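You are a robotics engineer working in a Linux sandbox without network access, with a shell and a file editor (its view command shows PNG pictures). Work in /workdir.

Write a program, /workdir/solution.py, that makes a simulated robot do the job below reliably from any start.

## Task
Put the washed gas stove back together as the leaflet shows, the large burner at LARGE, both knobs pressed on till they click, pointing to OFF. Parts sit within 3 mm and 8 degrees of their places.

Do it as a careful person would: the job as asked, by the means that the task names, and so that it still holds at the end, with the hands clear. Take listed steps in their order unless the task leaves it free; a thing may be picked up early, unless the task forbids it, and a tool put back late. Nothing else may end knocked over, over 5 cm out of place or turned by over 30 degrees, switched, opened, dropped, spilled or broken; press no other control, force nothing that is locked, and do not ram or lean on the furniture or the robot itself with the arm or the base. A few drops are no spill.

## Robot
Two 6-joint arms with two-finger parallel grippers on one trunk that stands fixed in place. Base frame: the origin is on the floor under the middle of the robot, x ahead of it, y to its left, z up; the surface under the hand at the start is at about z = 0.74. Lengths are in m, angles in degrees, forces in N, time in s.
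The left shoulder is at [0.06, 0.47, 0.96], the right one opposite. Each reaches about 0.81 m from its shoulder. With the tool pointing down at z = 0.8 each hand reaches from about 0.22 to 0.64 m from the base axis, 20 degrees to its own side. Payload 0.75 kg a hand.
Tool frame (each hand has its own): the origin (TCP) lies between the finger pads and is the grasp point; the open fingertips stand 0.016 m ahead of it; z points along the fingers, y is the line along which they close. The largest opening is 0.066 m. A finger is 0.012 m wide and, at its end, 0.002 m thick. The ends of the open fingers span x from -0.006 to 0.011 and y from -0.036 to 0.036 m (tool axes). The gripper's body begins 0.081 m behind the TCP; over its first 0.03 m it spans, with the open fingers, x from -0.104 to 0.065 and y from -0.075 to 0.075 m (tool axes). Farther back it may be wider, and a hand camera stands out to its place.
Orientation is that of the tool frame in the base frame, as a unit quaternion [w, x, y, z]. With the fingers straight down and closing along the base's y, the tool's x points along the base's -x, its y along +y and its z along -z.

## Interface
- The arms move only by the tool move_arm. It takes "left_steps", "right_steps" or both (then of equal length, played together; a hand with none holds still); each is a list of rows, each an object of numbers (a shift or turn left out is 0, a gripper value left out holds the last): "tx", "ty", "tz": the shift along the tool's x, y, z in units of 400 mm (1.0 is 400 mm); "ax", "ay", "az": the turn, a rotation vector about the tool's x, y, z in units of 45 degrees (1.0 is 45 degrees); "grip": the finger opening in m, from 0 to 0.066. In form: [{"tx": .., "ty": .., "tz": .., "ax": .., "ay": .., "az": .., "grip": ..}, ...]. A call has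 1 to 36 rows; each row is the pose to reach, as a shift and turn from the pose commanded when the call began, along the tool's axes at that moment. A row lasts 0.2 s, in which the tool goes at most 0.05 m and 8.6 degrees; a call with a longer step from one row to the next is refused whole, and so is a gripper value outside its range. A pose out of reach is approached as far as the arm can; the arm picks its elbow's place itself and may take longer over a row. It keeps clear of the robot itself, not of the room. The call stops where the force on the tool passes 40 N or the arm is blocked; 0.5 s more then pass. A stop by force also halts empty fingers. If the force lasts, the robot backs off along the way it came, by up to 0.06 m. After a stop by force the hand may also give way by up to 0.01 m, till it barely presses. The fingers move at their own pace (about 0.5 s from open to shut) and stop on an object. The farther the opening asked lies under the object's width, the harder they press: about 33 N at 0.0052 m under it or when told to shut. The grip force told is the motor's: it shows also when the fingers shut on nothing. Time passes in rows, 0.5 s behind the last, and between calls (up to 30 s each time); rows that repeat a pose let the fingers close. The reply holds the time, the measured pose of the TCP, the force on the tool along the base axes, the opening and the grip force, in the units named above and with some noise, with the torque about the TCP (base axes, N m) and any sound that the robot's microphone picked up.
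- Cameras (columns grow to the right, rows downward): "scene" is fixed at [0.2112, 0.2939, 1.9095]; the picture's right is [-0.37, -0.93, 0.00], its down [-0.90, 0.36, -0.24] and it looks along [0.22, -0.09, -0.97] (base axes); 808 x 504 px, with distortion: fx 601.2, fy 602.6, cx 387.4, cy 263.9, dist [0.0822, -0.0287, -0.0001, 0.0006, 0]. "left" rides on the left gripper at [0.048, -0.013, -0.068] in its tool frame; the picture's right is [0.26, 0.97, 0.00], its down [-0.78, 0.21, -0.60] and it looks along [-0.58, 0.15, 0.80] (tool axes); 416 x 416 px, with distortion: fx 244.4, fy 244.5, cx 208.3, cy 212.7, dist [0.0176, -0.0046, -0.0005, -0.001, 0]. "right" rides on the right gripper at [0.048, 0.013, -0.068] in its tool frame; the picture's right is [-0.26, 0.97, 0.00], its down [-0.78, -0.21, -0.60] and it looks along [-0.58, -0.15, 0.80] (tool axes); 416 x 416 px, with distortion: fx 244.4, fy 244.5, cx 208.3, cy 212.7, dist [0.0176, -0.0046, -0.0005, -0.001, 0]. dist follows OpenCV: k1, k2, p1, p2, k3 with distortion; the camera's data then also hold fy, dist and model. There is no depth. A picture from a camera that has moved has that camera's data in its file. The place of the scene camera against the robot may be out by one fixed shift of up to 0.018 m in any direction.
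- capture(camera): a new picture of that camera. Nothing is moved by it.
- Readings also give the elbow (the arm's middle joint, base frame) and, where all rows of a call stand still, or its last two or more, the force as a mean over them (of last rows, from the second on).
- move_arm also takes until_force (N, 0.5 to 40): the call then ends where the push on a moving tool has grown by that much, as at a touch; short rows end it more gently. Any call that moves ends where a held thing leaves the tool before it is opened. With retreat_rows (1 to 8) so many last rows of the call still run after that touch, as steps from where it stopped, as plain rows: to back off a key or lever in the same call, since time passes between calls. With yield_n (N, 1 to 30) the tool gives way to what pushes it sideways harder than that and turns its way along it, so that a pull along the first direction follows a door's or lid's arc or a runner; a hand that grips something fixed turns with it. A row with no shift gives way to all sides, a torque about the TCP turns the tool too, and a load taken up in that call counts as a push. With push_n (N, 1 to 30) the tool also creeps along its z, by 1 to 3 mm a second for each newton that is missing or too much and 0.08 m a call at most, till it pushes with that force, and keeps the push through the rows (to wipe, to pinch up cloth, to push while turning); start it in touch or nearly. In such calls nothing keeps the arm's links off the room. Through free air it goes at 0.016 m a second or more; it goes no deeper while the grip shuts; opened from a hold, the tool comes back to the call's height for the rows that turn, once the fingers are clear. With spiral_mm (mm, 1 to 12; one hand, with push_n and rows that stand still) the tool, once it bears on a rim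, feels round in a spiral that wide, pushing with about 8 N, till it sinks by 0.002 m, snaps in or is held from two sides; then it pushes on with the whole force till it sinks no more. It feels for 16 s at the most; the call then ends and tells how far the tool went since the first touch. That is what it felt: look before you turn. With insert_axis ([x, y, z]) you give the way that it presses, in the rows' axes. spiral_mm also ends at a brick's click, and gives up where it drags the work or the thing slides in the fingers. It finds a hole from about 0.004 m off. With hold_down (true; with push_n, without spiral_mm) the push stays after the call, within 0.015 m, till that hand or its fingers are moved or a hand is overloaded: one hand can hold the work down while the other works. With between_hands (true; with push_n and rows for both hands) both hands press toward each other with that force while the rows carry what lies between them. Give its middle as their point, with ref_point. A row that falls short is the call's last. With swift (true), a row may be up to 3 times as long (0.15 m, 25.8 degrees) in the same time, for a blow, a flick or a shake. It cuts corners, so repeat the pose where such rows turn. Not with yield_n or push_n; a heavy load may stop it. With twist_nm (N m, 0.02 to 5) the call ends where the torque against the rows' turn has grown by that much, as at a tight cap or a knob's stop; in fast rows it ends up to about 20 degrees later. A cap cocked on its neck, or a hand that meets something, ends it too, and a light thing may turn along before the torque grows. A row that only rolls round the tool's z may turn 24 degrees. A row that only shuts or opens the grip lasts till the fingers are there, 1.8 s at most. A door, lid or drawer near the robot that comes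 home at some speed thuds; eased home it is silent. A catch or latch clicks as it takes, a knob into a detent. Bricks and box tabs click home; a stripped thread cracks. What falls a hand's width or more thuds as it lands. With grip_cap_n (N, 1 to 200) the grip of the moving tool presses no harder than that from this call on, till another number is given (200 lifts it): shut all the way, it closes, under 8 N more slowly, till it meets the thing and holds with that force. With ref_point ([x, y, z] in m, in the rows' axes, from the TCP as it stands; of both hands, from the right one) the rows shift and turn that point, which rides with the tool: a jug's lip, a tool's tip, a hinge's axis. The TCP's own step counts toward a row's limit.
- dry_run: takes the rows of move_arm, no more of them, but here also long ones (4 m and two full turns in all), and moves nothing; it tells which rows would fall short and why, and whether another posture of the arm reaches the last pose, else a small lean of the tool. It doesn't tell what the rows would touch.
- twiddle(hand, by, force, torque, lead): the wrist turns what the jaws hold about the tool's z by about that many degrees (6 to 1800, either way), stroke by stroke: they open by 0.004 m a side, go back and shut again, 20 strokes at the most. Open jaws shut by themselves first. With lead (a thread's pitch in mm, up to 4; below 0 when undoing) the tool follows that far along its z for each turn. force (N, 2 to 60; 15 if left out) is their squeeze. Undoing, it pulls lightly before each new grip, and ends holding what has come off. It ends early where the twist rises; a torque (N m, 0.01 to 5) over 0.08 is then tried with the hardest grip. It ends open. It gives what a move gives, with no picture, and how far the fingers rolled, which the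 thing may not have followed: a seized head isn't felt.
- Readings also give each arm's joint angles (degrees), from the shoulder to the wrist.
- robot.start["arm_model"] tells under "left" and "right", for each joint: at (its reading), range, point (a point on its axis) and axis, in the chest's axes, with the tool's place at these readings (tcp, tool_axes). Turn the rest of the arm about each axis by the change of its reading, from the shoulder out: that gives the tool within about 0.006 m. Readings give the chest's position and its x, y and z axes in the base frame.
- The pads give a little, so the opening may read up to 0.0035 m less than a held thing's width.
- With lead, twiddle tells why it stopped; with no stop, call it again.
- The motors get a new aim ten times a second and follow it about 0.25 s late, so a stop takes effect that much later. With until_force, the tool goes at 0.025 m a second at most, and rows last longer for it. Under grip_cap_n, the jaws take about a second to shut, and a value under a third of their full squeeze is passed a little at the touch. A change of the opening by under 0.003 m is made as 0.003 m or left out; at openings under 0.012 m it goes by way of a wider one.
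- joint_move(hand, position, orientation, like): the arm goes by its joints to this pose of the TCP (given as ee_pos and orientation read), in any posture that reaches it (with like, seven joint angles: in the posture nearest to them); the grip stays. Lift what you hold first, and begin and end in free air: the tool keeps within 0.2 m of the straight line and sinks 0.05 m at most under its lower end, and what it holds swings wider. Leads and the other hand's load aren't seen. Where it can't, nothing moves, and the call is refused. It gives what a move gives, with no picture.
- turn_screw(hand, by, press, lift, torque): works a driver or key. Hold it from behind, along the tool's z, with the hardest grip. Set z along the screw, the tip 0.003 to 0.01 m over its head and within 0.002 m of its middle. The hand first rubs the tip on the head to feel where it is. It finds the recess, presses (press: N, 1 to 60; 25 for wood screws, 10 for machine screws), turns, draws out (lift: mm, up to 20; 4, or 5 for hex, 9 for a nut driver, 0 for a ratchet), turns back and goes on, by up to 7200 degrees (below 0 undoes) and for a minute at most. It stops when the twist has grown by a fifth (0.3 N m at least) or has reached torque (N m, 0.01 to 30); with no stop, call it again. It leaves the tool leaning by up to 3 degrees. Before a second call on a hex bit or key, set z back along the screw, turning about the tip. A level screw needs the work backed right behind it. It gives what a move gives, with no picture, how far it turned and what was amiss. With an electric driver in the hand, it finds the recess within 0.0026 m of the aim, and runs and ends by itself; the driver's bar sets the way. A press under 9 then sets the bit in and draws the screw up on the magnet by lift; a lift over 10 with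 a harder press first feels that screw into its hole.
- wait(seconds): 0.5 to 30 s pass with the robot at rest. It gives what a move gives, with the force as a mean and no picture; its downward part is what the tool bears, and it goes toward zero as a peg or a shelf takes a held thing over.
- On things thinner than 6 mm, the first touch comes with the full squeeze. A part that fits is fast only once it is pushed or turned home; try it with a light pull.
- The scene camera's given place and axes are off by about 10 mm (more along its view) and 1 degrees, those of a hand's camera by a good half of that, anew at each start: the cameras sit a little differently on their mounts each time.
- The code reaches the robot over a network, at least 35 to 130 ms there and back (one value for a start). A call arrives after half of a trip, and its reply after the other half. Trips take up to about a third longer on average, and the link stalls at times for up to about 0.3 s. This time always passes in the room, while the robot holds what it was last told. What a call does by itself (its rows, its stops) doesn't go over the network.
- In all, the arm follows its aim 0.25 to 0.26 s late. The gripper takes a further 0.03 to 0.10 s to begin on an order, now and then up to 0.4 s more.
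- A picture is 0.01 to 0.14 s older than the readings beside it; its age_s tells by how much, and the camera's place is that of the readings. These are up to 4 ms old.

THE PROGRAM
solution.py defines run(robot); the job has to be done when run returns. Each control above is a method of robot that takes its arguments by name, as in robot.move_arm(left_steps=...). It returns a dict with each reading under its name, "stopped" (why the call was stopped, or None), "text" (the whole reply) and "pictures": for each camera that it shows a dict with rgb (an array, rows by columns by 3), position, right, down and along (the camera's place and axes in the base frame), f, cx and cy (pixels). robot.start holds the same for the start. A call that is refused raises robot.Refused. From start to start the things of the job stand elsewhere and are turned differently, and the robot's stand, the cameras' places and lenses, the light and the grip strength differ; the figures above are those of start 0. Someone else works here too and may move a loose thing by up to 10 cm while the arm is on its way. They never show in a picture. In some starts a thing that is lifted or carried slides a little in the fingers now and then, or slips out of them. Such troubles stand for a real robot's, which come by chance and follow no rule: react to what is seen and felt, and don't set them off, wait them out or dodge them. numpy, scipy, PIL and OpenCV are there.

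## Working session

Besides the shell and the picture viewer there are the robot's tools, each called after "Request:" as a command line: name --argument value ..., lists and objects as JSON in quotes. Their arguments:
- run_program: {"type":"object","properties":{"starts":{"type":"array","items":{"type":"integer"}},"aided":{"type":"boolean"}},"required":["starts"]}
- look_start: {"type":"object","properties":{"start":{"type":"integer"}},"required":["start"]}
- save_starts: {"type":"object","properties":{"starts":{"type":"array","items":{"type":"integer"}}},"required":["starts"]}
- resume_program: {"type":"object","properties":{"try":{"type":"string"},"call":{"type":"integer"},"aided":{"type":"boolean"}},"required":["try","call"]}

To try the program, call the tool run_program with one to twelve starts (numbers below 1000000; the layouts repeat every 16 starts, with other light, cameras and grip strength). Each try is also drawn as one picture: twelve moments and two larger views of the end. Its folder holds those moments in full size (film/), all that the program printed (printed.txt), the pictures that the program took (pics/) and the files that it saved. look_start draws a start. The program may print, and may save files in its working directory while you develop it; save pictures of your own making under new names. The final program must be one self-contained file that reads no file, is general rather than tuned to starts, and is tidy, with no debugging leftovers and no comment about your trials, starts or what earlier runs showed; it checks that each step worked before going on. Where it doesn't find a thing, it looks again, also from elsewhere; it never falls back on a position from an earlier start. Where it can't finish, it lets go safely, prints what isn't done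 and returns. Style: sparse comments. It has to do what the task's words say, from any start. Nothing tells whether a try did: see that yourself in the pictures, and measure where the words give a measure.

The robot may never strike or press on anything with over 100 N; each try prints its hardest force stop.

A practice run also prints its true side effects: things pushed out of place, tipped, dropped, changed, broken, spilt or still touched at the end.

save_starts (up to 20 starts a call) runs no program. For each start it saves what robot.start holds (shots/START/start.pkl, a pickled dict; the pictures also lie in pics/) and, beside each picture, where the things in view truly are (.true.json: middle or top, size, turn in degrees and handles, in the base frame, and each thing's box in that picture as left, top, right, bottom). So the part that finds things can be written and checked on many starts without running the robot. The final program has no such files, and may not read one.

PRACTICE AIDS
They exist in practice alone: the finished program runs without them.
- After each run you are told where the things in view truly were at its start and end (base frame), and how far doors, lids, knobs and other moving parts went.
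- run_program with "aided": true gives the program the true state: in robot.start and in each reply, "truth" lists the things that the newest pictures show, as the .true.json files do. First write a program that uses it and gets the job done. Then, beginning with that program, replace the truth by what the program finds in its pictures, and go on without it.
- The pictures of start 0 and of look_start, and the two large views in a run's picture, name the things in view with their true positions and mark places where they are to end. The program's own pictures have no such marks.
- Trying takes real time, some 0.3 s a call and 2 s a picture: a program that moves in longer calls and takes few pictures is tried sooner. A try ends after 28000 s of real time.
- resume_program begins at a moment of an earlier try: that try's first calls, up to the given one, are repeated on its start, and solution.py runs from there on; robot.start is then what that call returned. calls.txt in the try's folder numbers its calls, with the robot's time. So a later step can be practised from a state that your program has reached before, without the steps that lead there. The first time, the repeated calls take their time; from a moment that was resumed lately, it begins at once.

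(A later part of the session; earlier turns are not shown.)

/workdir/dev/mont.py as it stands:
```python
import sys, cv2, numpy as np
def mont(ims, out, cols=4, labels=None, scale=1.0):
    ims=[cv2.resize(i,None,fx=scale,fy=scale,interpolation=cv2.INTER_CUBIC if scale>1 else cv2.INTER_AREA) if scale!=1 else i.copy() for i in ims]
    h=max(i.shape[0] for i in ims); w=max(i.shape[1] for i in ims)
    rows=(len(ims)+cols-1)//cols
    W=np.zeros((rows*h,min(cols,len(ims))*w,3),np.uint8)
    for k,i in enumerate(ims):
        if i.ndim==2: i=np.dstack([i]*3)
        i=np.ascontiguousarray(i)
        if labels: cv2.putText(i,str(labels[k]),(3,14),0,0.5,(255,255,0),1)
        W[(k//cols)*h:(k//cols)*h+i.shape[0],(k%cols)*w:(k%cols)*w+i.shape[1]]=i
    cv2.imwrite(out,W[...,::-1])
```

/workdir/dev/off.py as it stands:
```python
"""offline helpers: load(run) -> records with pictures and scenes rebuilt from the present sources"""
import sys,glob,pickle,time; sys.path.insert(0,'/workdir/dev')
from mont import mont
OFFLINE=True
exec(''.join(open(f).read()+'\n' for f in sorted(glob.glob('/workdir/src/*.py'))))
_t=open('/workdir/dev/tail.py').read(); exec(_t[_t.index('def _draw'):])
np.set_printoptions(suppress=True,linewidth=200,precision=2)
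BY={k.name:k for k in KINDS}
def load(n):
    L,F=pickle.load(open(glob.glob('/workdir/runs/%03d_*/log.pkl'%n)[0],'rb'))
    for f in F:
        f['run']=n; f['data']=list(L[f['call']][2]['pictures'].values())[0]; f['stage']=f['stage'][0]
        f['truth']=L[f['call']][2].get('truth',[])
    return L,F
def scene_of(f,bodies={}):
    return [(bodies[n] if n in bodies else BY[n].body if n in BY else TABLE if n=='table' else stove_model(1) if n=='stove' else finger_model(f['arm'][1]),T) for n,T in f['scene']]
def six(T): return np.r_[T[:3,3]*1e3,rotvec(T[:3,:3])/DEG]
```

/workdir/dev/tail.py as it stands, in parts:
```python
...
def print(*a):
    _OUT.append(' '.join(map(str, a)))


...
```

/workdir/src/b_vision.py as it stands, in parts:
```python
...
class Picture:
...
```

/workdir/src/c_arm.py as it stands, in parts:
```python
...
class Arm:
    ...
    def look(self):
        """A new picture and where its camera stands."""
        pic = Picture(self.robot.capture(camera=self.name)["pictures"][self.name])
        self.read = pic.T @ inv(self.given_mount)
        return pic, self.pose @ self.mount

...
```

```bash
cd /workdir; for r in runs/016* runs/017*; do echo $r; tail -n +15 $r/trace.txt | sed -e 's/  */ /g' | cut -c1-200; done
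```

```text
runs/016_start5
runs/016_start8
 34 stove [556.3 135. 801.3] [ 0. 0. -0.2] [[0.4, 0.45, 0.45, 0.04, 0.08, 0.36], [0.32, 0.46, 0.38, 0.03, 0.08, 0.2]]
 35 survey [('drip pan', 385, -208), ('drip pan', 387, 476), ('large burner base', 388, 229), ('small burner base', 393, 2), ('large flame ring', 308, 213), ('small flame ring', 384, 102), ('large bur
 35 PICK knob left tilt 18 t=92
 37 sight [-0.7 -2.3 -0.4] z -0.4 pad [-0.3 3.6 80.4] m 0.97/143
 39 sight [-0.2 0.1 0.8] z 0.4 pad [-0.8 0.1 38.5] m 0.83/145
 42 sight [ 0. -0.1 -0.2] z 0.3 pad [ 0.4 -0.4 17.9] m 0.76/139
 45 hold [ 0. 0.2 0.4 -0.2 -0.3 0.1] lean 0.5 w 14.2 m 0.76
 47 watch [-0.2 1.6 46.3] lean 0.5 yaw 0.1 err [0.4 0.3 0.2] [-0.1 0.1 0. ] m 0.84/113 0.87/166 F [1.2, 0.6, -0.2] [-0.1 0.1 0.5 -0.2 -0.1 0. ]
 49 watch [ 0.2 -0.8 28.6] lean 0.3 yaw -0.2 err [0.6 0.1 0.2] [-0.1 0.1 0. ] m 0.79/105 0.87/142 F [2.0, -0.3, 0.3] [-0.1 0.1 0.5 -0.2 0.1 0. ]
 51 watch [-1. -0.3 15.3] lean 0.4 yaw -0.0 err [0.6 0.1 0.3] [-0. 0.1 0.1] m 0.81/102 0.91/108 F [0.7, 0.0, -0.3] [-0.1 0.1 0.5 -0.3 -0.1 0. ]
 53 watch [ 1.5 -0.2 10. ] lean 4.6 yaw -0.2 err [ 0.9 -0.1 0. ] [-0.1 0.1 0. ] m 0.78/101 0.88/107 F [-8.3, 5.0, 15.2] [-0.1 0.2 0.7 1.4 5.2 -0.3]
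 56 watch [-0.5 -0.7 15.4] lean 0.4 yaw -0.4 err [0.8 0. 0.2] [0. 0.1 0.1] m 0.81/100 0.83/118 F [0.0, 0.0, 0.0] [-0.2 0.2 0.7 1.3 5.1 -0.3]
 58 watch [ 1.3 -0.1 0.4] lean 0.6 yaw 0.0 err [0.9 0.1 0.3] [-0. 0.2 0.1] m 0.71/113 0.85/92 F [-3.7, 1.5, 5.6] [-0. 0.2 0.6 1.2 5.2 -0.2]
manual dz -0.8 cmd-read [ 1.5 -2.6 -1. ] F [-8.2, 4.1, 15.7] [-8.31, 3.98, 14.05] None []
 60 !! None ['heard: snap']
manual dz -1.9 cmd-read [-2.2 -0.7 -8.9] F [-10.1, 4.3, 22.4] [-10.89, 5.64, 23.08] None ['heard']
manual dz -2.4 cmd-read [ -7.2 1.1 -17.4] F [-10.7, 7.6, 28.5] [-11.35, 7.04, 29.76] None []
manual dz -4.6 cmd-read [-12.8 4.9 -24.2] F [-8.6, 5.4, 34.2] [-7.99, 5.15, 33.19] None []
 63 !! stopped in row 2 (left hand): the force on the tool passed its limit at 49 N (the readings are from after the stop); the commanded pose is now the measured one ['stopped in row 2 (left hand): t
manual dz -4.2 cmd-read [0. 0. 0.] F [2.0, -0.2, -2.6] None stopped in row 2 (left hand): the force on the tool passed its limit at 49 N (the readings are from after the stop); the commanded pose is n
relax dz -4.0 cmd-read [ 4.5 -3.7 11.4] F [3.1, -1.5, -10.7] [2.67, -0.95, -9.9] None []
 65 watch [ 2.3 -0.1 -1.4] lean 4.6 yaw -0.8 err [0.7 0.1 0.5] [-0.1 0.1 0. ] m 0.57/111 0.92/95 F [3.1, -1.5, -10.7] [-0.2 0.3 2.7 2.2 5.1 -0.4]
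 68 CHECK [ 1.5 0.1 -1.1] lean 3.6 yaw -1.1 err [0.6 0. 0.6] [-0. 0.1 -0.1] m 0.76/149 0.77/130 F [1.4, -0.1, -0.2] 
 68 PICK knob left tilt 18 t=148
 70 sight [ 2.5 -3.5 1. ] z 1.0 pad [ 1.2 2.3 89.3] m 0.91/142
 73 sight [-0.7 0.1 1.1] z 2.1 pad [ 1.7 -0.3 41. ] m 0.84/144
 77 sight [-0.1 -0.1 0.4] z 2.5 pad [-0.1 0.5 18.8] m 0.77/139
 81 sight [0.4 0.1 0. ] z 2.5 pad [ 1.2 0. 18.6] m 0.76/142
 84 hold [ 0.4 0.1 -0.2 0. 0.2 -0.2] lean 0.4 w 14.2 m 0.81
 86 watch [ 0.4 -2.4 52.8] lean 0.5 yaw 0.1 err [ 1.5 -0.3 1.5] [-0.3 0.1 0.1] m 0.85/115 0.85/195 F [1.0, 0.0, 0.1] [ 0.4 0.1 -0.2 0. 0.2 -0.1]
 88 watch [ 0.8 -1.7 31. ] lean 0.2 yaw -0.7 err [ 1.6 -0.4 1.6] [-0.2 0.1 0.1] m 0.81/109 0.82/175 F [1.5, -2.1, -0.3] [ 0.4 0.1 -0.1 0. 0.3 -0.1]
 91 watch [ 0.6 -0.8 17.6] lean 0.4 yaw -0.3 err [ 1.6 -0.4 1.5] [-0.1 0.2 0.2] m 0.80/103 0.86/131 F [1.6, -1.7, -0.5] [ 0.3 0.1 -0.1 0. 0.2 -0.1]
 93 watch [ 1. -1.2 11.8] lean 0.2 yaw 0.0 err [ 1.8 -0.5 1.4] [-0.1 0.2 0.2] m 0.80/105 0.91/117 F [-4.2, 3.2, 11.7] [ 0.2 0.2 -0. 0.7 0.7 -0. ]
 97 watch [ 0.1 0.9 16.5] lean 0.5 yaw 0.3 err [ 1.6 -0.5 1.5] [-0.1 0.1 0.2] m 0.82/104 0.88/121 F [-0.1, 1.0, -1.7] [ 0.2 0.2 -0. 0.7 0.7 -0. ]
 99 watch [ 1.8 -1.3 12.1] lean 0.8 yaw -0.5 err [ 1.6 -0.6 1.5] [-0.1 0.2 0.1] m 0.78/104 0.86/125 F [-7.4, 7.8, 9.9] [ 0.2 0.2 -0. 0.6 0.7 -0. ]
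102 watch [ 1.8 0.2 16.6] lean 0.1 yaw 0.4 err [ 1.5 -0.4 1.5] [-0.1 0.1 0.2] m 0.82/103 0.89/124 F [1.4, -0.3, -0.4] [ 0.1 0.2 -0. 0.7 0.6 -0. ]
104 watch [ 2.9 -1.4 12.7] lean 0.3 yaw -0.3 err [ 1.7 -0.6 1.4] [-0.1 0.2 0.2] m 0.76/103 0.85/126 F [-6.6, 7.7, 9.0] [ 0.1 0.2 -0. 0.9 0.9 -0.1]
108 watch [-1.1 0.1 18.6] lean 0.5 yaw -0.3 err [ 1.6 -0.6 1.5] [-0.1 0.1 0.2] m 0.81/103 0.88/123 F [-1.5, 1.9, -1.1] [ 0.2 0.2 -0. 0.8 1.1 -0.1]
110 watch [ 1.1 -1.3 11.8] lean 0.8 yaw -0.1 err [ 1.7 -0.7 1.3] [-0. 0.2 0.2] m 0.74/105 0.90/117 F [-6.5, 6.3, 9.6] [ 0.1 0.2 0. 0.9 1.1 -0.1]
114 watch [ 1.6 0.1 19.2] lean 0.5 yaw -0.4 err [ 1.7 -0.4 1.4] [-0.1 0.1 0.2] m 0.80/104 0.87/138 F [-0.6, 0.9, 0.1] [ 0.1 0.2 -0. 0.9 1.1 -0.1]
117 watch [ 0.8 2.9 17.3] lean 0.6 yaw -0.2 err [ 1.6 -0.5 1.5] [-0.1 0.2 0.1] m 0.79/103 0.84/129 F [-1.7, 2.0, -0.8] [ 0.2 0.2 0. 0.8 1.3 -0.1]
120 watch [-0.3 1.5 17.3] lean 0.2 yaw -0.0 err [ 1.7 -0.4 1.5] [-0.1 0.2 0.2] m 0.81/103 0.90/122 F [-1.4, 2.2, -0.3] [ 0.2 0.2 -0. 0.8 1.1 -0.1]
122 watch [0.7 0.6 1.4] lean 0.3 yaw 0.2 err [ 1.8 -0.5 1.6] [-0.1 0.2 0.2] m 0.73/116 0.90/96 F [-1.8, 2.3, -0.4] [ 0.2 0.2 -0. 0.8 1.1 -0.1]
axis dz -1.7 cmd-read [-1.7 -0.7 5.4] F [-16.4, 17.2, 23.2] [-11.44, 10.82, 16.03] None []
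124 watch [ 1.1 -0.2 0.2] lean 0.3 yaw 0.2 err [ 1.9 -0.8 1.4] [-0.1 0.2 0.2] m 0.72/116 0.88/94 F [-16.4, 17.2, 23.2] [ 0. 0.2 0.2 0.7 2. -0.1]
125 !! None ['heard: snap']
127 CHECK [ 0.6 0.4 -0.2] lean 0.6 yaw -0.5 err [ 1.9 -0.8 1.4] [-0.1 0.1 0.2] m 0.70/133 0.92/139 F [-0.6, 2.2, -1.1] 
cpu 45 s, pictures 49
runs/017*tail: cannot open 'runs/017*/trace.txt' for reading: No such file or directory
```

```bash
cd /workdir; tail -12 runs/016_start5/trace.txt; cat > tmp/t6.py <<'E'
exec(open('dev/off.py').read())
L,F=pickle.load(open('runs/016_start5/log.pkl','rb'))
pic=Picture(L[-1][2]['pictures']['scene'])
blue = (pic.look[..., 1] < -0.36) & (pic.look[..., 0] > 0.35)
_, _, stats, centres = cv2.connectedComponentsWithStats(blue.astype(np.uint8)); print(sorted([(a,*c.round()) for a,c in zip(stats[1:,4],centres[1:])])[::-1][:12])
print([f['match'] for f in F])
im=pic.rgb.copy(); im[blue]=(255,0,255)
cv2.imwrite('tmp/a.png',np.hstack([pic.rgb,im])[...,::-1])
E
python3 tmp/t6.py
```

```text
    _run(_Rec(robot))
    ~~~~^^^^^^^^^^^^^
  File "solution.py", line 1260, in run
    job.start_up()
    ~~~~~~~~~~~~^^
  File "solution.py", line 1298, in g
    r = f(*a, **k)
  File "solution.py", line 975, in start_up
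    raise Miss("the stove was not found")
<run_path>.Miss: the stove was not found

cpu 0 s, pictures 1
[(np.int32(7), np.float64(290.0), np.float64(200.0))]
[]
```

View /workdir/tmp/a.png

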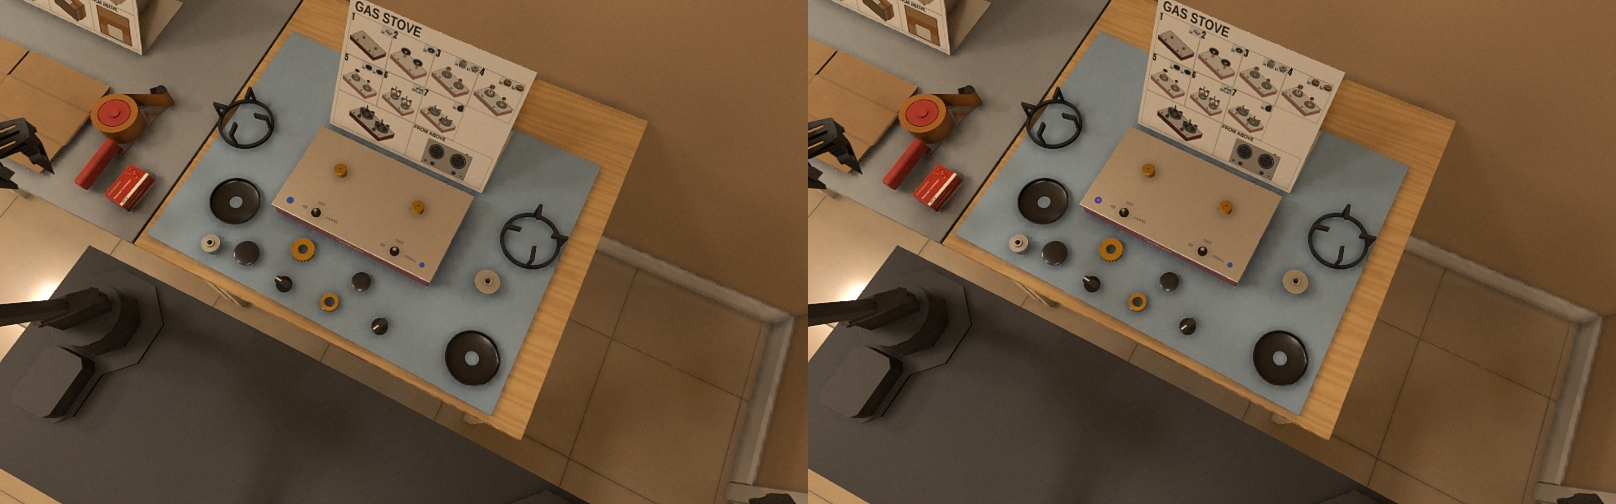

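```bash
cd /workdir; ls; wc -l src/*.py dev/*.py; cat src/a_geom.py
```

```text
__pycache__
dev
pics
runs
shots
solution.py
src
start0
tmp
  281 src/a_geom.py
  259 src/b_vision.py
  221 src/c_arm.py
  118 src/d_plan.py
  347 src/e_job.py
   56 dev/base0.py
   88 dev/base1.py
   59 dev/dims.py
   18 dev/geo.py
   12 dev/mont.py
   17 dev/off.py
   24 dev/sagfit.py
    8 dev/show.py
  132 dev/tail.py
  209 dev/vis1.py
 1849 total
"""Puts a two-burner gas stove back together in the order of its leaflet.

Every part is found and followed by fitting the outline of a simple solid model to
the pictures. The arms calibrate themselves on the stove first; each part is then
steered onto its seat by the hand camera and checked after it has been let go.
"""
import cv2
import numpy as np
from scipy.optimize import least_squares
from scipy.spatial.transform import Rotation

MM = 1e-3
DEG = np.pi / 180
BOARD_Z = 0.746
DECK = 0.0553
UP = np.array([0, 0, 1.0])


class Miss(Exception):
    """A step did not work and has to be tried afresh."""


# ---------------------------------------------------------------- poses

def rx(a):
    c, s = np.cos(a * DEG), np.sin(a * DEG)
    return np.array([[1, 0, 0], [0, c, -s], [0, s, c]])


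def ry(a):
    c, s = np.cos(a * DEG), np.sin(a * DEG)
    return np.array([[c, 0, s], [0, 1, 0], [-s, 0, c]])


def rz(a):
    c, s = np.cos(a * DEG), np.sin(a * DEG)
    return np.array([[c, -s, 0], [s, c, 0], [0, 0, 1]])


def rotvec(R):
    return Rotation.from_matrix(R).as_rotvec()


def pose(R=None, p=(0, 0, 0)):
    T = np.eye(4)
    if R is not None:
        T[:3, :3] = R
    T[:3, 3] = p
    return T


def shift(x=0.0, y=0.0, z=0.0):
    return pose(None, (x, y, z))


def inv(T):
    return pose(T[:3, :3].T, -T[:3, :3].T @ T[:3, 3])


def apply(T, X):
    return np.asarray(X, float) @ T[:3, :3].T + T[:3, 3]


def nudge(x):
    return pose(cv2.Rodrigues(np.asarray(x[3:6], float))[0], x[:3])


def twist(T):
    return np.r_[T[:3, 3], rotvec(T[:3, :3])]


def between(A, B, f):
    turn = cv2.Rodrigues(rotvec(A[:3, :3].T @ B[:3, :3]) * f)[0]
    return pose(A[:3, :3] @ turn, A[:3, 3] + f * (B[:3, 3] - A[:3, 3]))


def yaw_of(T):
    return np.arctan2(T[1, 0] - T[0, 1], T[0, 0] + T[1, 1]) / DEG


def lean_of(T):
    return np.arccos(np.clip(T[2, 2], -1, 1)) / DEG


def level(T):
    return pose(rz(yaw_of(T)), T[:3, 3])


def wrap(a, period=360):
    return (a + period / 2) % period - period / 2


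def pointing(azimuth, tilt):
    """Tool axes for fingers that lean `tilt` degrees from straight down toward `azimuth`."""
    return rz(azimuth) @ ry(-tilt) @ np.diag([-1.0, 1.0, -1.0])


def spread(*sigmas):
    """Prior of a pose from three shifts in mm and three turns in degrees."""
    return np.array(sigmas, float) * [MM, MM, MM, DEG, DEG, DEG]


def grid(*axes):
    return np.stack(np.meshgrid(*axes), -1).reshape(-1, len(axes))


# ---------------------------------------------------------------- solids (given in mm)

# How each material looks: brightness, red against blue, red against green.
ANY, BLACK, BRASS, STEEL, ALU, BOARD, BLUE, RED, WHITE, GLOSS = range(10)
LOOK = np.array([[1.15, 0.15, 0.1], [0.3, 0.12, 0.1], [0.9, 0.85, 0.4], [1.2, 0.28, 0.2],
                 [1.15, 0.2, 0.12], [1.15, -0.08, -0.1], [0.85, -0.65, -0.35],
                 [0.4, 0.6, 0.9], [1.6, 0.15, 0.1], [0.7, 0.25, 0.15]])


class Tube:
    def __init__(self, material, r, z0, z1, bore=0.0, at=(0, 0)):
        self.material = material
        self.r, self.z0, self.z1, self.bore = r * MM, z0 * MM, z1 * MM, bore * MM
        self.centre = np.array([*at, 0.0]) * MM
        n = int(np.clip(4.5 * r, 32, 220))
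        a = np.arange(n) * 2 * np.pi / n
        out, along = np.c_[np.cos(a), np.sin(a), 0 * a], np.c_[-np.sin(a), np.cos(a), 0 * a]
        self.flat = bool(z1 - z0 < 0.3)
        rims = [(r, z) for r in (self.r, self.bore) if r for z in (self.z0, self.z1)[self.flat:]]
        self.points = np.vstack([out * r + [0, 0, z] for r, z in rims]) + self.centre
        self.steps = np.vstack([along * r * 2 * np.pi / n for r, _ in rims])

    def hit(self, eye, d):
        o = eye - self.centre
        a = d[:, 0] ** 2 + d[:, 1] ** 2 + 1e-12
        b, c = (o[0] * d[:, 0] + o[1] * d[:, 1]) / a, (o[0] ** 2 + o[1] ** 2) / a
        dz = np.where(np.abs(d[:, 2]) < 1e-9, 1e-9, d[:, 2])
        ta, tb = (self.z0 - o[2]) / dz, (self.z1 - o[2]) / dz
        half = np.sqrt(np.maximum(b * b - c + self.r ** 2 / a, 0))
        t0, t1 = np.maximum(np.minimum(ta, tb), -b - half), np.minimum(np.maximum(ta, tb), -b + half)
        if self.bore:
            half = np.sqrt(np.maximum(b * b - c + self.bore ** 2 / a, 0))
            t0 = np.where(np.abs(t0 + b) < half, half - b, t0)
        return np.where((t0 < t1) & (t0 > 0), t0, np.inf)

    def edges(self, eye):
        o = eye - self.centre
        far = np.hypot(o[0], o[1])
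        if self.flat or far < self.r * 1.05:
            return self.points, self.steps
        n = max(2, int((self.z1 - self.z0) / (1.2 * MM)))
        z = np.tile(self.z0 + (np.arange(n) + 0.5) / n * (self.z1 - self.z0), 2)
        a = np.repeat(np.arctan2(o[1], o[0]) + np.array([-1, 1]) * np.arccos(self.r / far), n)
        sides = np.c_[self.r * np.cos(a), self.r * np.sin(a), z] + self.centre
        up = np.tile([0, 0, (self.z1 - self.z0) / n], (2 * n, 1))
        return np.vstack([self.points, sides]), np.vstack([self.steps, up])


class GlossyWall(Tube):
    """A wall that mirrors the ground at grazing angles, so that its foot shows only from the side."""

    def edges(self, eye):
        foot = slice(len(self.points) // 4)
        P, steps = self.points[foot], self.steps[foot]
        facing = ((eye - P)[:, :2] * P[:, :2]).sum(1) > 0.3 * self.r * np.linalg.norm(eye - P, axis=1)
        return P[facing], steps[facing]


class Box:
    """A box, or a frustum where `top` gives other x and y bounds for its upper face.

    A backdrop is seen a little farther away than it is, so that it never hides what stands on it.
    """

    def __init__(self, material, lo, hi, marks, yaw=0, top=None, backdrop=False):
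        self.material, self.recess = material, 0.025 * backdrop
        x0, y0, x1, y1 = top or (lo[0], lo[1], hi[0], hi[1])
        V = [(x, y, lo[2]) for y in (lo[1], hi[1]) for x in (lo[0], hi[0])]
        V = np.array(V + [(x, y, hi[2]) for y in (y0, y1) for x in (x0, x1)]) @ rz(yaw).T * MM
        a, b, c = V[np.array([(0, 2, 4), (1, 3, 5), (0, 1, 4), (2, 3, 6), (0, 1, 2), (4, 5, 6)]).T]
        N = np.cross(b - a, c - a)
        self.normals = N * (np.sign((N * (a - V.mean(0))).sum(1)) / np.linalg.norm(N, axis=1))[:, None]
        self.offsets = (self.normals * a).sum(1)
        runs = [(V[i], (V[i | bit] - V[i]) / n, k) for bit, n in zip((1, 2, 4), marks)
                for i in range(8) if not i & bit for k in range(n)]
        self.points = np.array([v + (k + 0.5) * e for v, e, k in runs]).reshape(-1, 3)
        self.steps = np.array([e for _, e, _ in runs]).reshape(-1, 3)

    def hit(self, eye, d):
        k = d @ self.normals.T
        t = (self.offsets - self.normals @ eye) / np.where(np.abs(k) < 1e-9, 1e-9, k)
        t0, t1 = np.where(k <= -1e-9, t, -np.inf).max(1), np.where(k > -1e-9, t, np.inf).min(1)
        return np.where((t0 < t1) & (t0 > 0), t0 + self.recess, np.inf)

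    def edges(self, eye):
        return self.points, self.steps


def finger_model(opening):
    w, body = opening / MM / 2, []
    for s in (1, -1):
        for z0, z1, marks in ((-30, 16, (8, 0, 40)), (-62, -30, (0, 0, 0))):
            ends = []
            for z in (z0, z1):
                f = (16 - z) / 46
                y = sorted((s * (w + 0.1 + 4.35 * f), s * (w + 1.85 + 19.6 * f)))
                ends.append((-2.2 - 16 * f, y[0], 7.8 + 9.4 * f, y[1]))
            body.append(Box(BLACK, (*ends[0][:2], z0), (*ends[0][2:], z1), marks, top=ends[1]))
    return body


# The stove's frame: origin in the middle of its deck, x toward its back, y to its left.
JET_X, SPINDLE_X, BURNER_Y, DOT_Y = 28.5, -87.1, 100.0, 168.0
HALF_DEPTH, HALF_WIDTH = 115.4, 200.9
LEAFLET_X = 134.0
TABLE = [Box(BOARD, (-298, -438, -62), (362, 438, -DECK / MM), (0, 0, 0), backdrop=True),
         Box(WHITE, (LEAFLET_X, -205, -56), (LEAFLET_X + 2, 205, 210), (0, 0, 0), top=(345, -205, 347, 205))]


def stove_model(large):
    x, y = HALF_DEPTH, HALF_WIDTH
    body = [Box(STEEL, (-x, -y, -5.8), (x, y, 0), (40, 70, 0), backdrop=True),
            Box(RED, (3 - x, 3 - y, -45), (x - 3, y - 3, -5.8), (0, 0, 0), backdrop=True)]
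    for s in (1, -1):
        body += [Tube(BRASS, 13.65, 0, 15.6, at=(JET_X, s * BURNER_Y)),
                 Tube(BRASS, 12.45, 15.6, 16.85, at=(JET_X, s * BURNER_Y)),
                 Tube(BLACK, 10.85, 0, 2.9, at=(SPINDLE_X, s * BURNER_Y)),
                 Tube(STEEL, 3.85, 2.9, 15.5, at=(SPINDLE_X, s * BURNER_Y)),
                 Tube(BLUE, 7.95 if s == large else 5.95, 0, 0.1, at=(SPINDLE_X, s * DOT_Y))]
    return body


class Kind:
    """A sort of part, in mm.

    period: turn in degrees after which it looks the same (0: round); grips: place of the
    fingertips, azimuth and sideways lean of the hand in the part's frame; width: thickness
    between the pads; seat: height of its foot over the deck when fitted; entry: how far over
    that it meets what guides it.
    """

    def __init__(self, name, body, radius, height, period, grips, width, seat, entry):
        self.name, self.body, self.period = name, body, period
        self.radius, self.height, self.width = radius * MM, height * MM, width * MM
        self.grips = [(np.array(p) * MM, azimuth, lean) for p, azimuth, lean in grips]
        self.seat, self.entry = seat * MM, entry * MM
        self.material = body[0].material
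        self.opening = min(0.066, self.width + 0.018)


def base_kind(size, r):
    body = [Tube(ALU, 19.6, 0, 17.4), Tube(ALU, r, 17.4, 23.9), Tube(ALU, 9.2, 23.9, 29.55, 5.85),
            Tube(BLACK, 5.85, 29.35, 29.45)]
    return Kind(size + " burner base", body, r, 29.6, 0, [((0, 0, 13.5), 0, 0)], 2 * r, 2.4, 14.3)


def ring_kind(size, r):
    body = [Tube(BRASS, r, 0, 12.8, 11.1)]
    return Kind(size + " flame ring", body, r, 12.8, 0, [((0, 0, 3), 0, 0)], 2 * r, 26.4, 5.7)


def cap_kind(size, r):
    body = [Tube(BLACK, r, 6.7, 12.9), Tube(BLACK, 9, 0, 6.7)]
    return Kind(size + " burner cap", body, r, 15.5, 0, [((0, 0, 5), 0, 0)], 2 * r, 32.7, 6.5)


# A pan hangs a little askew in the pinch on its rim; the hand leans so that it stays level.
PAN = Kind("drip pan", [GlossyWall(BLACK, 59.7, 3.2, 10.8, 56.7), Tube(GLOSS, 59.7, 10.8, 10.81, 56.7),
                        Tube(BLACK, 56.7, 0, 1.8, 15.25), Tube(GLOSS, 56.7, 1.8, 1.81, 15.25)], 59.7, 11.6, 0,
           [((0, 58.2, 1.5), 0, -6.5), ((0, -58.2, 1.5), 0, 6.5)], 2.5, 0, 16.7)
SUPPORT = Kind("pan support", [Tube(BLACK, 69.1, 0, 7.2, 61.3)]
               + [Box(BLACK, (62.4, -3.7, 7.2), (68.4, 3.7, 46), (0, 0, 14), a) for a in range(0, 360, 90)]
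               + [Box(BLACK, (34.7, -3.7, 46), (68.4, 3.7, 59.3), (14, 3, 6), a) for a in range(0, 360, 90)],
               69, 61, 90, [((-43, 0, 46), 0, 0)], 7.5, 0, 11.6)
KNOB = Kind("knob", [Tube(BLACK, 18.6, 0, 5.9), Box(BLACK, (-16.9, -6.95, 5.9), (16.9, 6.95, 24.6), (20, 8, 10)),
                     Box(WHITE, (2.8, -1.7, 24.6), (16.7, 1.7, 24.8), (12, 3, 0))],
            18.6, 24.8, 360, [((0, 0, 10), 0, 0), ((0, 0, 10), 180, 0)], 14, 3.3, 12.2)
BASES = base_kind("large", 28.1), base_kind("small", 21.05)
RINGS = ring_kind("large", 27.2), ring_kind("small", 20)
CAPS = cap_kind("large", 29.1), cap_kind("small", 22)
# The leaflet's steps, each as (part for the large burner, part for the small one).
STEPS = [(PAN, PAN), BASES, RINGS, CAPS, (SUPPORT, SUPPORT), (KNOB, KNOB)]
KINDS = [PAN, *BASES, *RINGS, *CAPS, SUPPORT, KNOB]
```

```bash
cd /workdir; cat src/b_vision.py
```

```text
# ---------------------------------------------------------------- fitting outlines
# A scene is a list of (body, pose in the camera's frame).

class Picture:
    def __init__(self, data):
        self.rgb = np.asarray(data["rgb"])
        self.size = np.array(self.rgb.shape[1::-1])
        U, _, V = np.linalg.svd(np.stack([data["right"], data["down"], data["along"]], 1))
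        self.T = pose(U @ V, data["position"])
        self.K = np.array([[data["f"], 0, data["cx"]], [0, data.get("fy", data["f"]), data["cy"]], [0, 0, 1.0]])
        self.dist = np.array(data.get("dist", np.zeros(5)), float)
        r, g, b = cv2.split(cv2.GaussianBlur(self.rgb.astype(np.float32), (0, 0), 0.7))
        total = r + g + b
        self.look = np.dstack([total / 300, 2 * (r - b) / (total + 40), 3 * (r - g) / (total + 40)])

    def pixels(self, X):
        z = np.maximum(X[..., 2], 1e-3)
        x, y = np.clip(X[..., 0] / z, -1.3, 1.3), np.clip(X[..., 1] / z, -1.3, 1.3)
        k1, k2, p1, p2, k3 = self.dist
        r2 = x * x + y * y
        g = 1 + r2 * (k1 + r2 * (k2 + r2 * k3))
        u, v = x * g + 2 * p1 * x * y + p2 * (r2 + 2 * x * x), y * g + p1 * (r2 + 2 * y * y) + 2 * p2 * x * y
        return np.stack([self.K[0, 0] * u + self.K[0, 2], self.K[1, 1] * v + self.K[1, 2]], -1)

    def rays(self, uv):
        xy = cv2.undistortPoints(np.asarray(uv, float).reshape(-1, 1, 2), self.K, self.dist).reshape(-1, 2)
        return np.c_[xy, np.ones(len(xy))]

    def within(self, uv, border=4):
        return ((uv > border) & (uv < self.size - 1 - border)).all(-1)


def sample(image, uv):
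    return cv2.remap(image, uv.astype(np.float32), None, cv2.INTER_LINEAR, borderMode=cv2.BORDER_REPLICATE)


def cast(scene, rays):
    depth, material = np.full(len(rays), np.inf), np.full(len(rays), ANY)
    for body, T in scene:
        eye, d = inv(T)[:3, 3], rays @ T[:3, :3]
        for solid in body:
            t = solid.hit(eye, d)
            nearer = t < depth
            depth[nearer], material[nearer] = t[nearer], solid.material
    return depth, material


def strength(change, jump):
    """How well a change of look answers an expected one. Gloss can reverse a change of brightness."""
    answer = (change * jump).sum(-1)
    return np.maximum(answer, (jump[..., 0] != 0) * (0.5 * np.linalg.norm(change, axis=-1) - 0.01))


class Outline:
    """The edge points of one body that should show, with the change of look across each."""

    def __init__(self, pic, scene, index):
        body, T = scene[index]
        eye = inv(T)[:3, 3]
        P, steps = map(np.vstack, zip(*(solid.edges(eye) for solid in body)))
        X = apply(T, P)
        uv = pic.pixels(X)
        along = (pic.pixels(apply(T, P + 0.01 * steps)) - uv) * 100
        length = np.linalg.norm(along, axis=1) + 1e-9
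        normal, jump = np.c_[-along[:, 1], along[:, 0]] / length[:, None], np.zeros_like(P)
        k = np.flatnonzero((X[:, 2] > 0.02) & pic.within(uv))
        if len(k):
            rays = np.vstack([X[k] / X[k, 2:], pic.rays(uv[k] + 0.25 * normal[k]), pic.rays(uv[k] - 0.25 * normal[k])])
            depth, material = (a.reshape(3, -1) for a in cast(scene, rays))
            jump[k] = LOOK[material[1]] - LOOK[material[2]] + [1e-6, 0, 0]
            jump[k[np.isin(material[1:], (RED, BLUE)).any(0)], 0] = 0
            k = k[(depth[0] > X[k, 2] - 0.6 * MM) & (np.linalg.norm(jump[k], axis=1) > 0.25)]
        self.index, self.P, self.uv, self.normal = index, P[k], uv[k], normal[k]
        self.jump = jump[k] / (jump[k] ** 2).sum(1)[:, None]
        self.span = np.minimum(length[k] / 2.5, 1)

    def seek(self, pic, reach):
        """Finds the best edge within `reach` pixels across each point."""
        s = np.arange(-reach - 1, reach + 1.01, 0.5)
        line = self.uv[:, None] + s[None, :, None] * self.normal[:, None]
        side = self.normal[:, None, ::-1] * [1, -1]
        profile = sum(sample(pic.look, line + a * side) for a in (-1, 0, 1)) / 3
        g, s = strength(profile[:, 2:] - profile[:, :-2], self.jump[:, None]), s[1:-1]
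        peaks = g[:, 1:-1] * ((g[:, 1:-1] >= g[:, 2:]) & (g[:, 1:-1] > g[:, :-2]))
        rows, j = np.arange(len(g)), np.argmax(np.tanh(peaks / 0.22) * np.exp(-0.7 * (s[1:-1] / reach) ** 2), 1)
        a, b, c = g[rows, j], g[rows, j + 1], g[rows, j + 2]
        offset = s[j + 1] + 0.25 * np.clip((a - c) / np.minimum(a - 2 * b + c, -1e-6), -1, 1)
        self.found = self.uv + offset[:, None] * self.normal
        self.weight = np.clip(peaks[rows, j] / 0.15 - 0.25, 0, 1) * self.span

    def misfit(self, pic, scene):
        return ((pic.pixels(apply(scene[self.index][1], self.P)) - self.found) * self.normal).sum(1)


def turns_about(axis, angles, centre=(0, 0, 0)):
    return [shift(*centre) @ nudge(np.r_[0, 0, 0, np.multiply(axis, a * DEG)]) @ inv(shift(*centre)) for a in angles]


def scan(pic, scene, index, shifts, turns=(np.eye(4),), blur=1.5):
    """Tries a body at all shifts and turns, given in its own frame; gives the best move."""
    soft = cv2.GaussianBlur(pic.look, (0, 0), blur)
    gx, gy = (cv2.Sobel(soft, -1, *k, scale=0.3 * blur) for k in ((1, 0), (0, 1)))
    body, T = scene[index]
    best, move = -1.0, np.eye(4)
    for turn in turns:
        o = Outline(pic, scene[:index] + [(body, T @ turn)] + scene[index + 1:], index)
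        if len(o.P) < 8:
            continue
        k = slice(None, None, 1 + len(o.P) // 250)
        uv = pic.pixels(apply(T, apply(turn, o.P[k])[None] + shifts[:, None]))
        change = sample(gx, uv) * o.normal[k, :1] + sample(gy, uv) * o.normal[k, 1:]
        g = np.tanh(strength(change, o.jump[k]) / 0.3) * pic.within(uv, 1)
        score = g @ o.span[k] / (o.span[k].sum() + 5)
        if score.max() > best:
            best, move = score.max(), shift(*shifts[score.argmax()]) @ turn
    return move


class Fit:
    """Robust fit of the parameters x of build(x), a scene whose first `count` bodies are measured.

    sigma: the prior's spread for each parameter, or a square root of its covariance;
    match[i]: share of body i's outline that lies on an edge; seen[i]: length of that outline.
    """

    def __init__(self, pic, build, sigma, count=1, reaches=(6, 4, 3, 2), start=None):
        unit, root = np.eye(len(sigma)), sigma if sigma.ndim == 2 else np.diag(sigma)
        u, H = np.zeros(len(sigma)) if start is None else np.linalg.pinv(root) @ start, unit
        for reach in reaches:
            self.match, self.seen = np.zeros(count), np.zeros(count)
            scene = build(root @ u)
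            outlines = [o for o in (Outline(pic, scene, i) for i in range(count)) if len(o.P)]
            if not outlines:
                break
            for o in outlines:
                o.seek(pic, reach)

            def misfit(u):
                scene = build(root @ u)
                return np.concatenate([o.misfit(pic, scene) for o in outlines])

            r, weight = misfit(u), np.concatenate([o.weight / (1 + o.weight.sum() / 100) for o in outlines])
            J = np.stack([(misfit(u + 1e-3 * e) - r) * 1e3 for e in unit], 1)
            step = np.zeros(len(u))
            for scale in np.geomspace(reach, max(0.6, reach / 5), 6):
                w = weight / (1 + ((r + J @ step) / scale) ** 2) ** 2 / 1.2 ** 2
                H = J.T @ (J * w[:, None]) + unit
                step = -np.linalg.solve(H, J.T @ (w * r) + u)
            u = u + step
            scene = build(root @ u)
            for o in outlines:
                self.seen[o.index] = o.span.sum()
                self.match[o.index] = o.weight @ (np.abs(o.misfit(pic, scene)) < 1) / (o.span.sum() + 3)
        self.x, self.cov = root @ u, root @ np.linalg.inv(H) @ root.T
        self.scene = build(self.x)


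def fit_body(pic, body, T, others, sigma, reaches=(6, 4, 3, 2)):
    """Refines the pose T (camera frame) of one body among others that stay."""
    fit = Fit(pic, lambda x: [(body, T @ nudge(x))] + others, sigma, 1, reaches)
    return fit.scene[0][1], fit


def find_stove(pic, camera, others):
    """Finds the two blue dots of the deck; the bigger one marks LARGE. Gives (match, pose, side)."""
    blue = (pic.look[..., 1] < -0.36) & (pic.look[..., 0] > 0.35)
    _, _, stats, centres = cv2.connectedComponentsWithStats(blue.astype(np.uint8))
    dots = []
    for area, uv in sorted(zip(stats[1:, 4], centres[1:]), key=lambda d: -d[0])[:6]:
        ray = camera[:3, :3] @ pic.rays(uv)[0]
        if ray[2] < -0.1:
            depth = (BOARD_Z + DECK - camera[2, 3]) / ray[2]
            dots.append((camera[:3, 3] + ray * depth, area * depth ** 2 / -ray[2]))
    best = 0.0, None, 1
    for left, left_area in dots:
        for right, right_area in dots:
            d = left - right
            if abs(np.linalg.norm(d) - 2 * DOT_Y * MM) < 0.04:
                large = 1 if left_area > right_area else -1
                T = pose(rz(np.arctan2(-d[0], d[1]) / DEG), (left + right) / 2) @ shift(-SPINDLE_X * MM)
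                T, fit = fit_body(pic, stove_model(large), inv(camera) @ T, others + [(TABLE, inv(camera) @ T)],
                                  spread(10, 10, 15, 1.5, 1.5, 2), (8, 6, 4, 3, 2))
                best = max(best, (fit.match[0], camera @ T, large), key=lambda b: b[0])
    return best


class TopView:
    """A picture laid flat on a level plane, with what each spot looks like."""
    CELL = 2 * MM

    def __init__(self, pic, camera, z, others):
        self.xs, self.ys = np.arange(0.16, 1.0, self.CELL), np.arange(-0.7, 0.9, self.CELL)
        X = apply(inv(camera), np.stack(np.broadcast_arrays(self.xs[:, None], self.ys[None], z), -1))
        uv = pic.pixels(X)
        shown = (X[..., 2] > 0.03) & pic.within(uv, 2)
        coarse = grid(np.arange(0, pic.size[0], 4.0), np.arange(0, pic.size[1], 4.0))
        hidden = np.isfinite(cast(others, pic.rays(coarse))[0]).reshape(-1, len(np.arange(0, pic.size[0], 4)))
        shown &= sample(cv2.dilate(hidden.astype(np.float32), np.ones((3, 3))), uv / 4) < 0.5
        bright, warm, _ = cv2.split(sample(pic.look, uv))
        bluish = shown & (warm < 0.06) & (bright > 0.6)
        light, tint = (np.median(bright[bluish]), np.median(warm[bluish])) if bluish.sum() > 500 else (1.15, -0.08)
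        black = np.clip((0.62 - bright / light) / 0.15, 0, 1)
        brass = np.clip((warm - tint - 0.55) / 0.2, 0, 1) * (bright > 0.35 * light)
        alu = np.clip((warm - tint - 0.07) / 0.08, 0, 1) * (1 - black) * (1 - brass)
        self.maps = {m: (v * shown).astype(np.float32) for m, v in ((BLACK, black), (BRASS, brass), (ALU, alu))}
        self.board = (shown * np.clip(1 - black - brass - alu, 0, 1)).astype(np.float32)

    def mean_over(self, image, inner, outer):
        n = int(outer / self.CELL) + 1
        r = np.hypot(*np.mgrid[-n:n + 1, -n:n + 1]) * self.CELL
        ring = ((r >= inner) & (r <= outer)).astype(np.float32)
        return cv2.filter2D(image, -1, ring / ring.sum(), borderType=cv2.BORDER_CONSTANT)

    def candidates(self, kind, count=5):
        """Spots where a disc or ring of the part's colour and size lies, best first."""
        own, r = self.maps[kind.material], kind.radius
        inner = {SUPPORT: 0.061, PAN: 0.02}.get(kind, 0.012 if kind in RINGS else 0)
        score = self.mean_over(own, inner, r - MM) - self.mean_over(own, r + 3 * MM, r + 9 * MM)
        if kind is SUPPORT:
            score -= self.mean_over(own, 0.02, 0.055)
        score *= np.clip(0.4 + self.mean_over(self.board, r + 3 * MM, r + 15 * MM), 0, 1)
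        spots = []
        while len(spots) < count and score.max() > 0.2:
            i, j = np.unravel_index(score.argmax(), score.shape)
            spots.append((score[i, j], self.xs[i], self.ys[j]))
            cv2.circle(score, (int(j), int(i)), int(r / self.CELL), 0, -1)
        return spots


def home_in(pic, kind, T, others, across, sigma, heights=(0,), turns=None):
    """Searches `across` mm round a part's pose T (camera frame), at each height, and keeps the best fit."""
    if turns is None:
        turns = turns_about(UP, np.arange(0, kind.period or 1, 7.5 if kind is SUPPORT else 15))
    far = T[2, 3] > 0.5
    cell = max(1.5, 1.25 * T[2, 3] / pic.K[0, 0] / MM)
    steps = np.arange(-across, across + 0.1, cell)
    sigma = sigma * [1, 1, 1, 1, 1, 1 if kind.period else 0]
    fits = []
    for height in heights:
        move = scan(pic, [(kind.body, T)] + others, 0, grid(steps, steps, [height]) * MM, turns, 1.0 if far else 1.5)
        fits.append(fit_body(pic, kind.body, T @ move, others, sigma, (3, 2, 2) if far else (6, 4, 3, 2)))
    return max(fits, key=lambda f: f[1].match[0])


def find_parts(pic, camera, z, others, backdrop, kinds=KINDS):
    """All parts that stand on the plane at height z, as (score, kind, pose), best first."""
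    view, found = TopView(pic, camera, z + 0.014, others + [(TABLE[1:], T) for _, T in backdrop]), []
    for kind in kinds:
        for score, x, y in view.candidates(kind):
            T, fit = home_in(pic, kind, inv(camera) @ shift(x, y, z), others + backdrop, 9, spread(5, 5, 2, 0.3, 0.3, 8))
            if fit.match[0] > 0.4 and fit.seen[0] > 10:
                found.append((fit.match[0] + score, kind, level(camera @ T)))
    kept = []
    for score, kind, T in sorted(found, key=lambda f: -f[0]):
        if all(np.linalg.norm((T - U)[:2, 3]) > 0.75 * (kind.radius + k.radius) for _, k, U in kept):
            kept.append((score, kind, T))
    return kept
```

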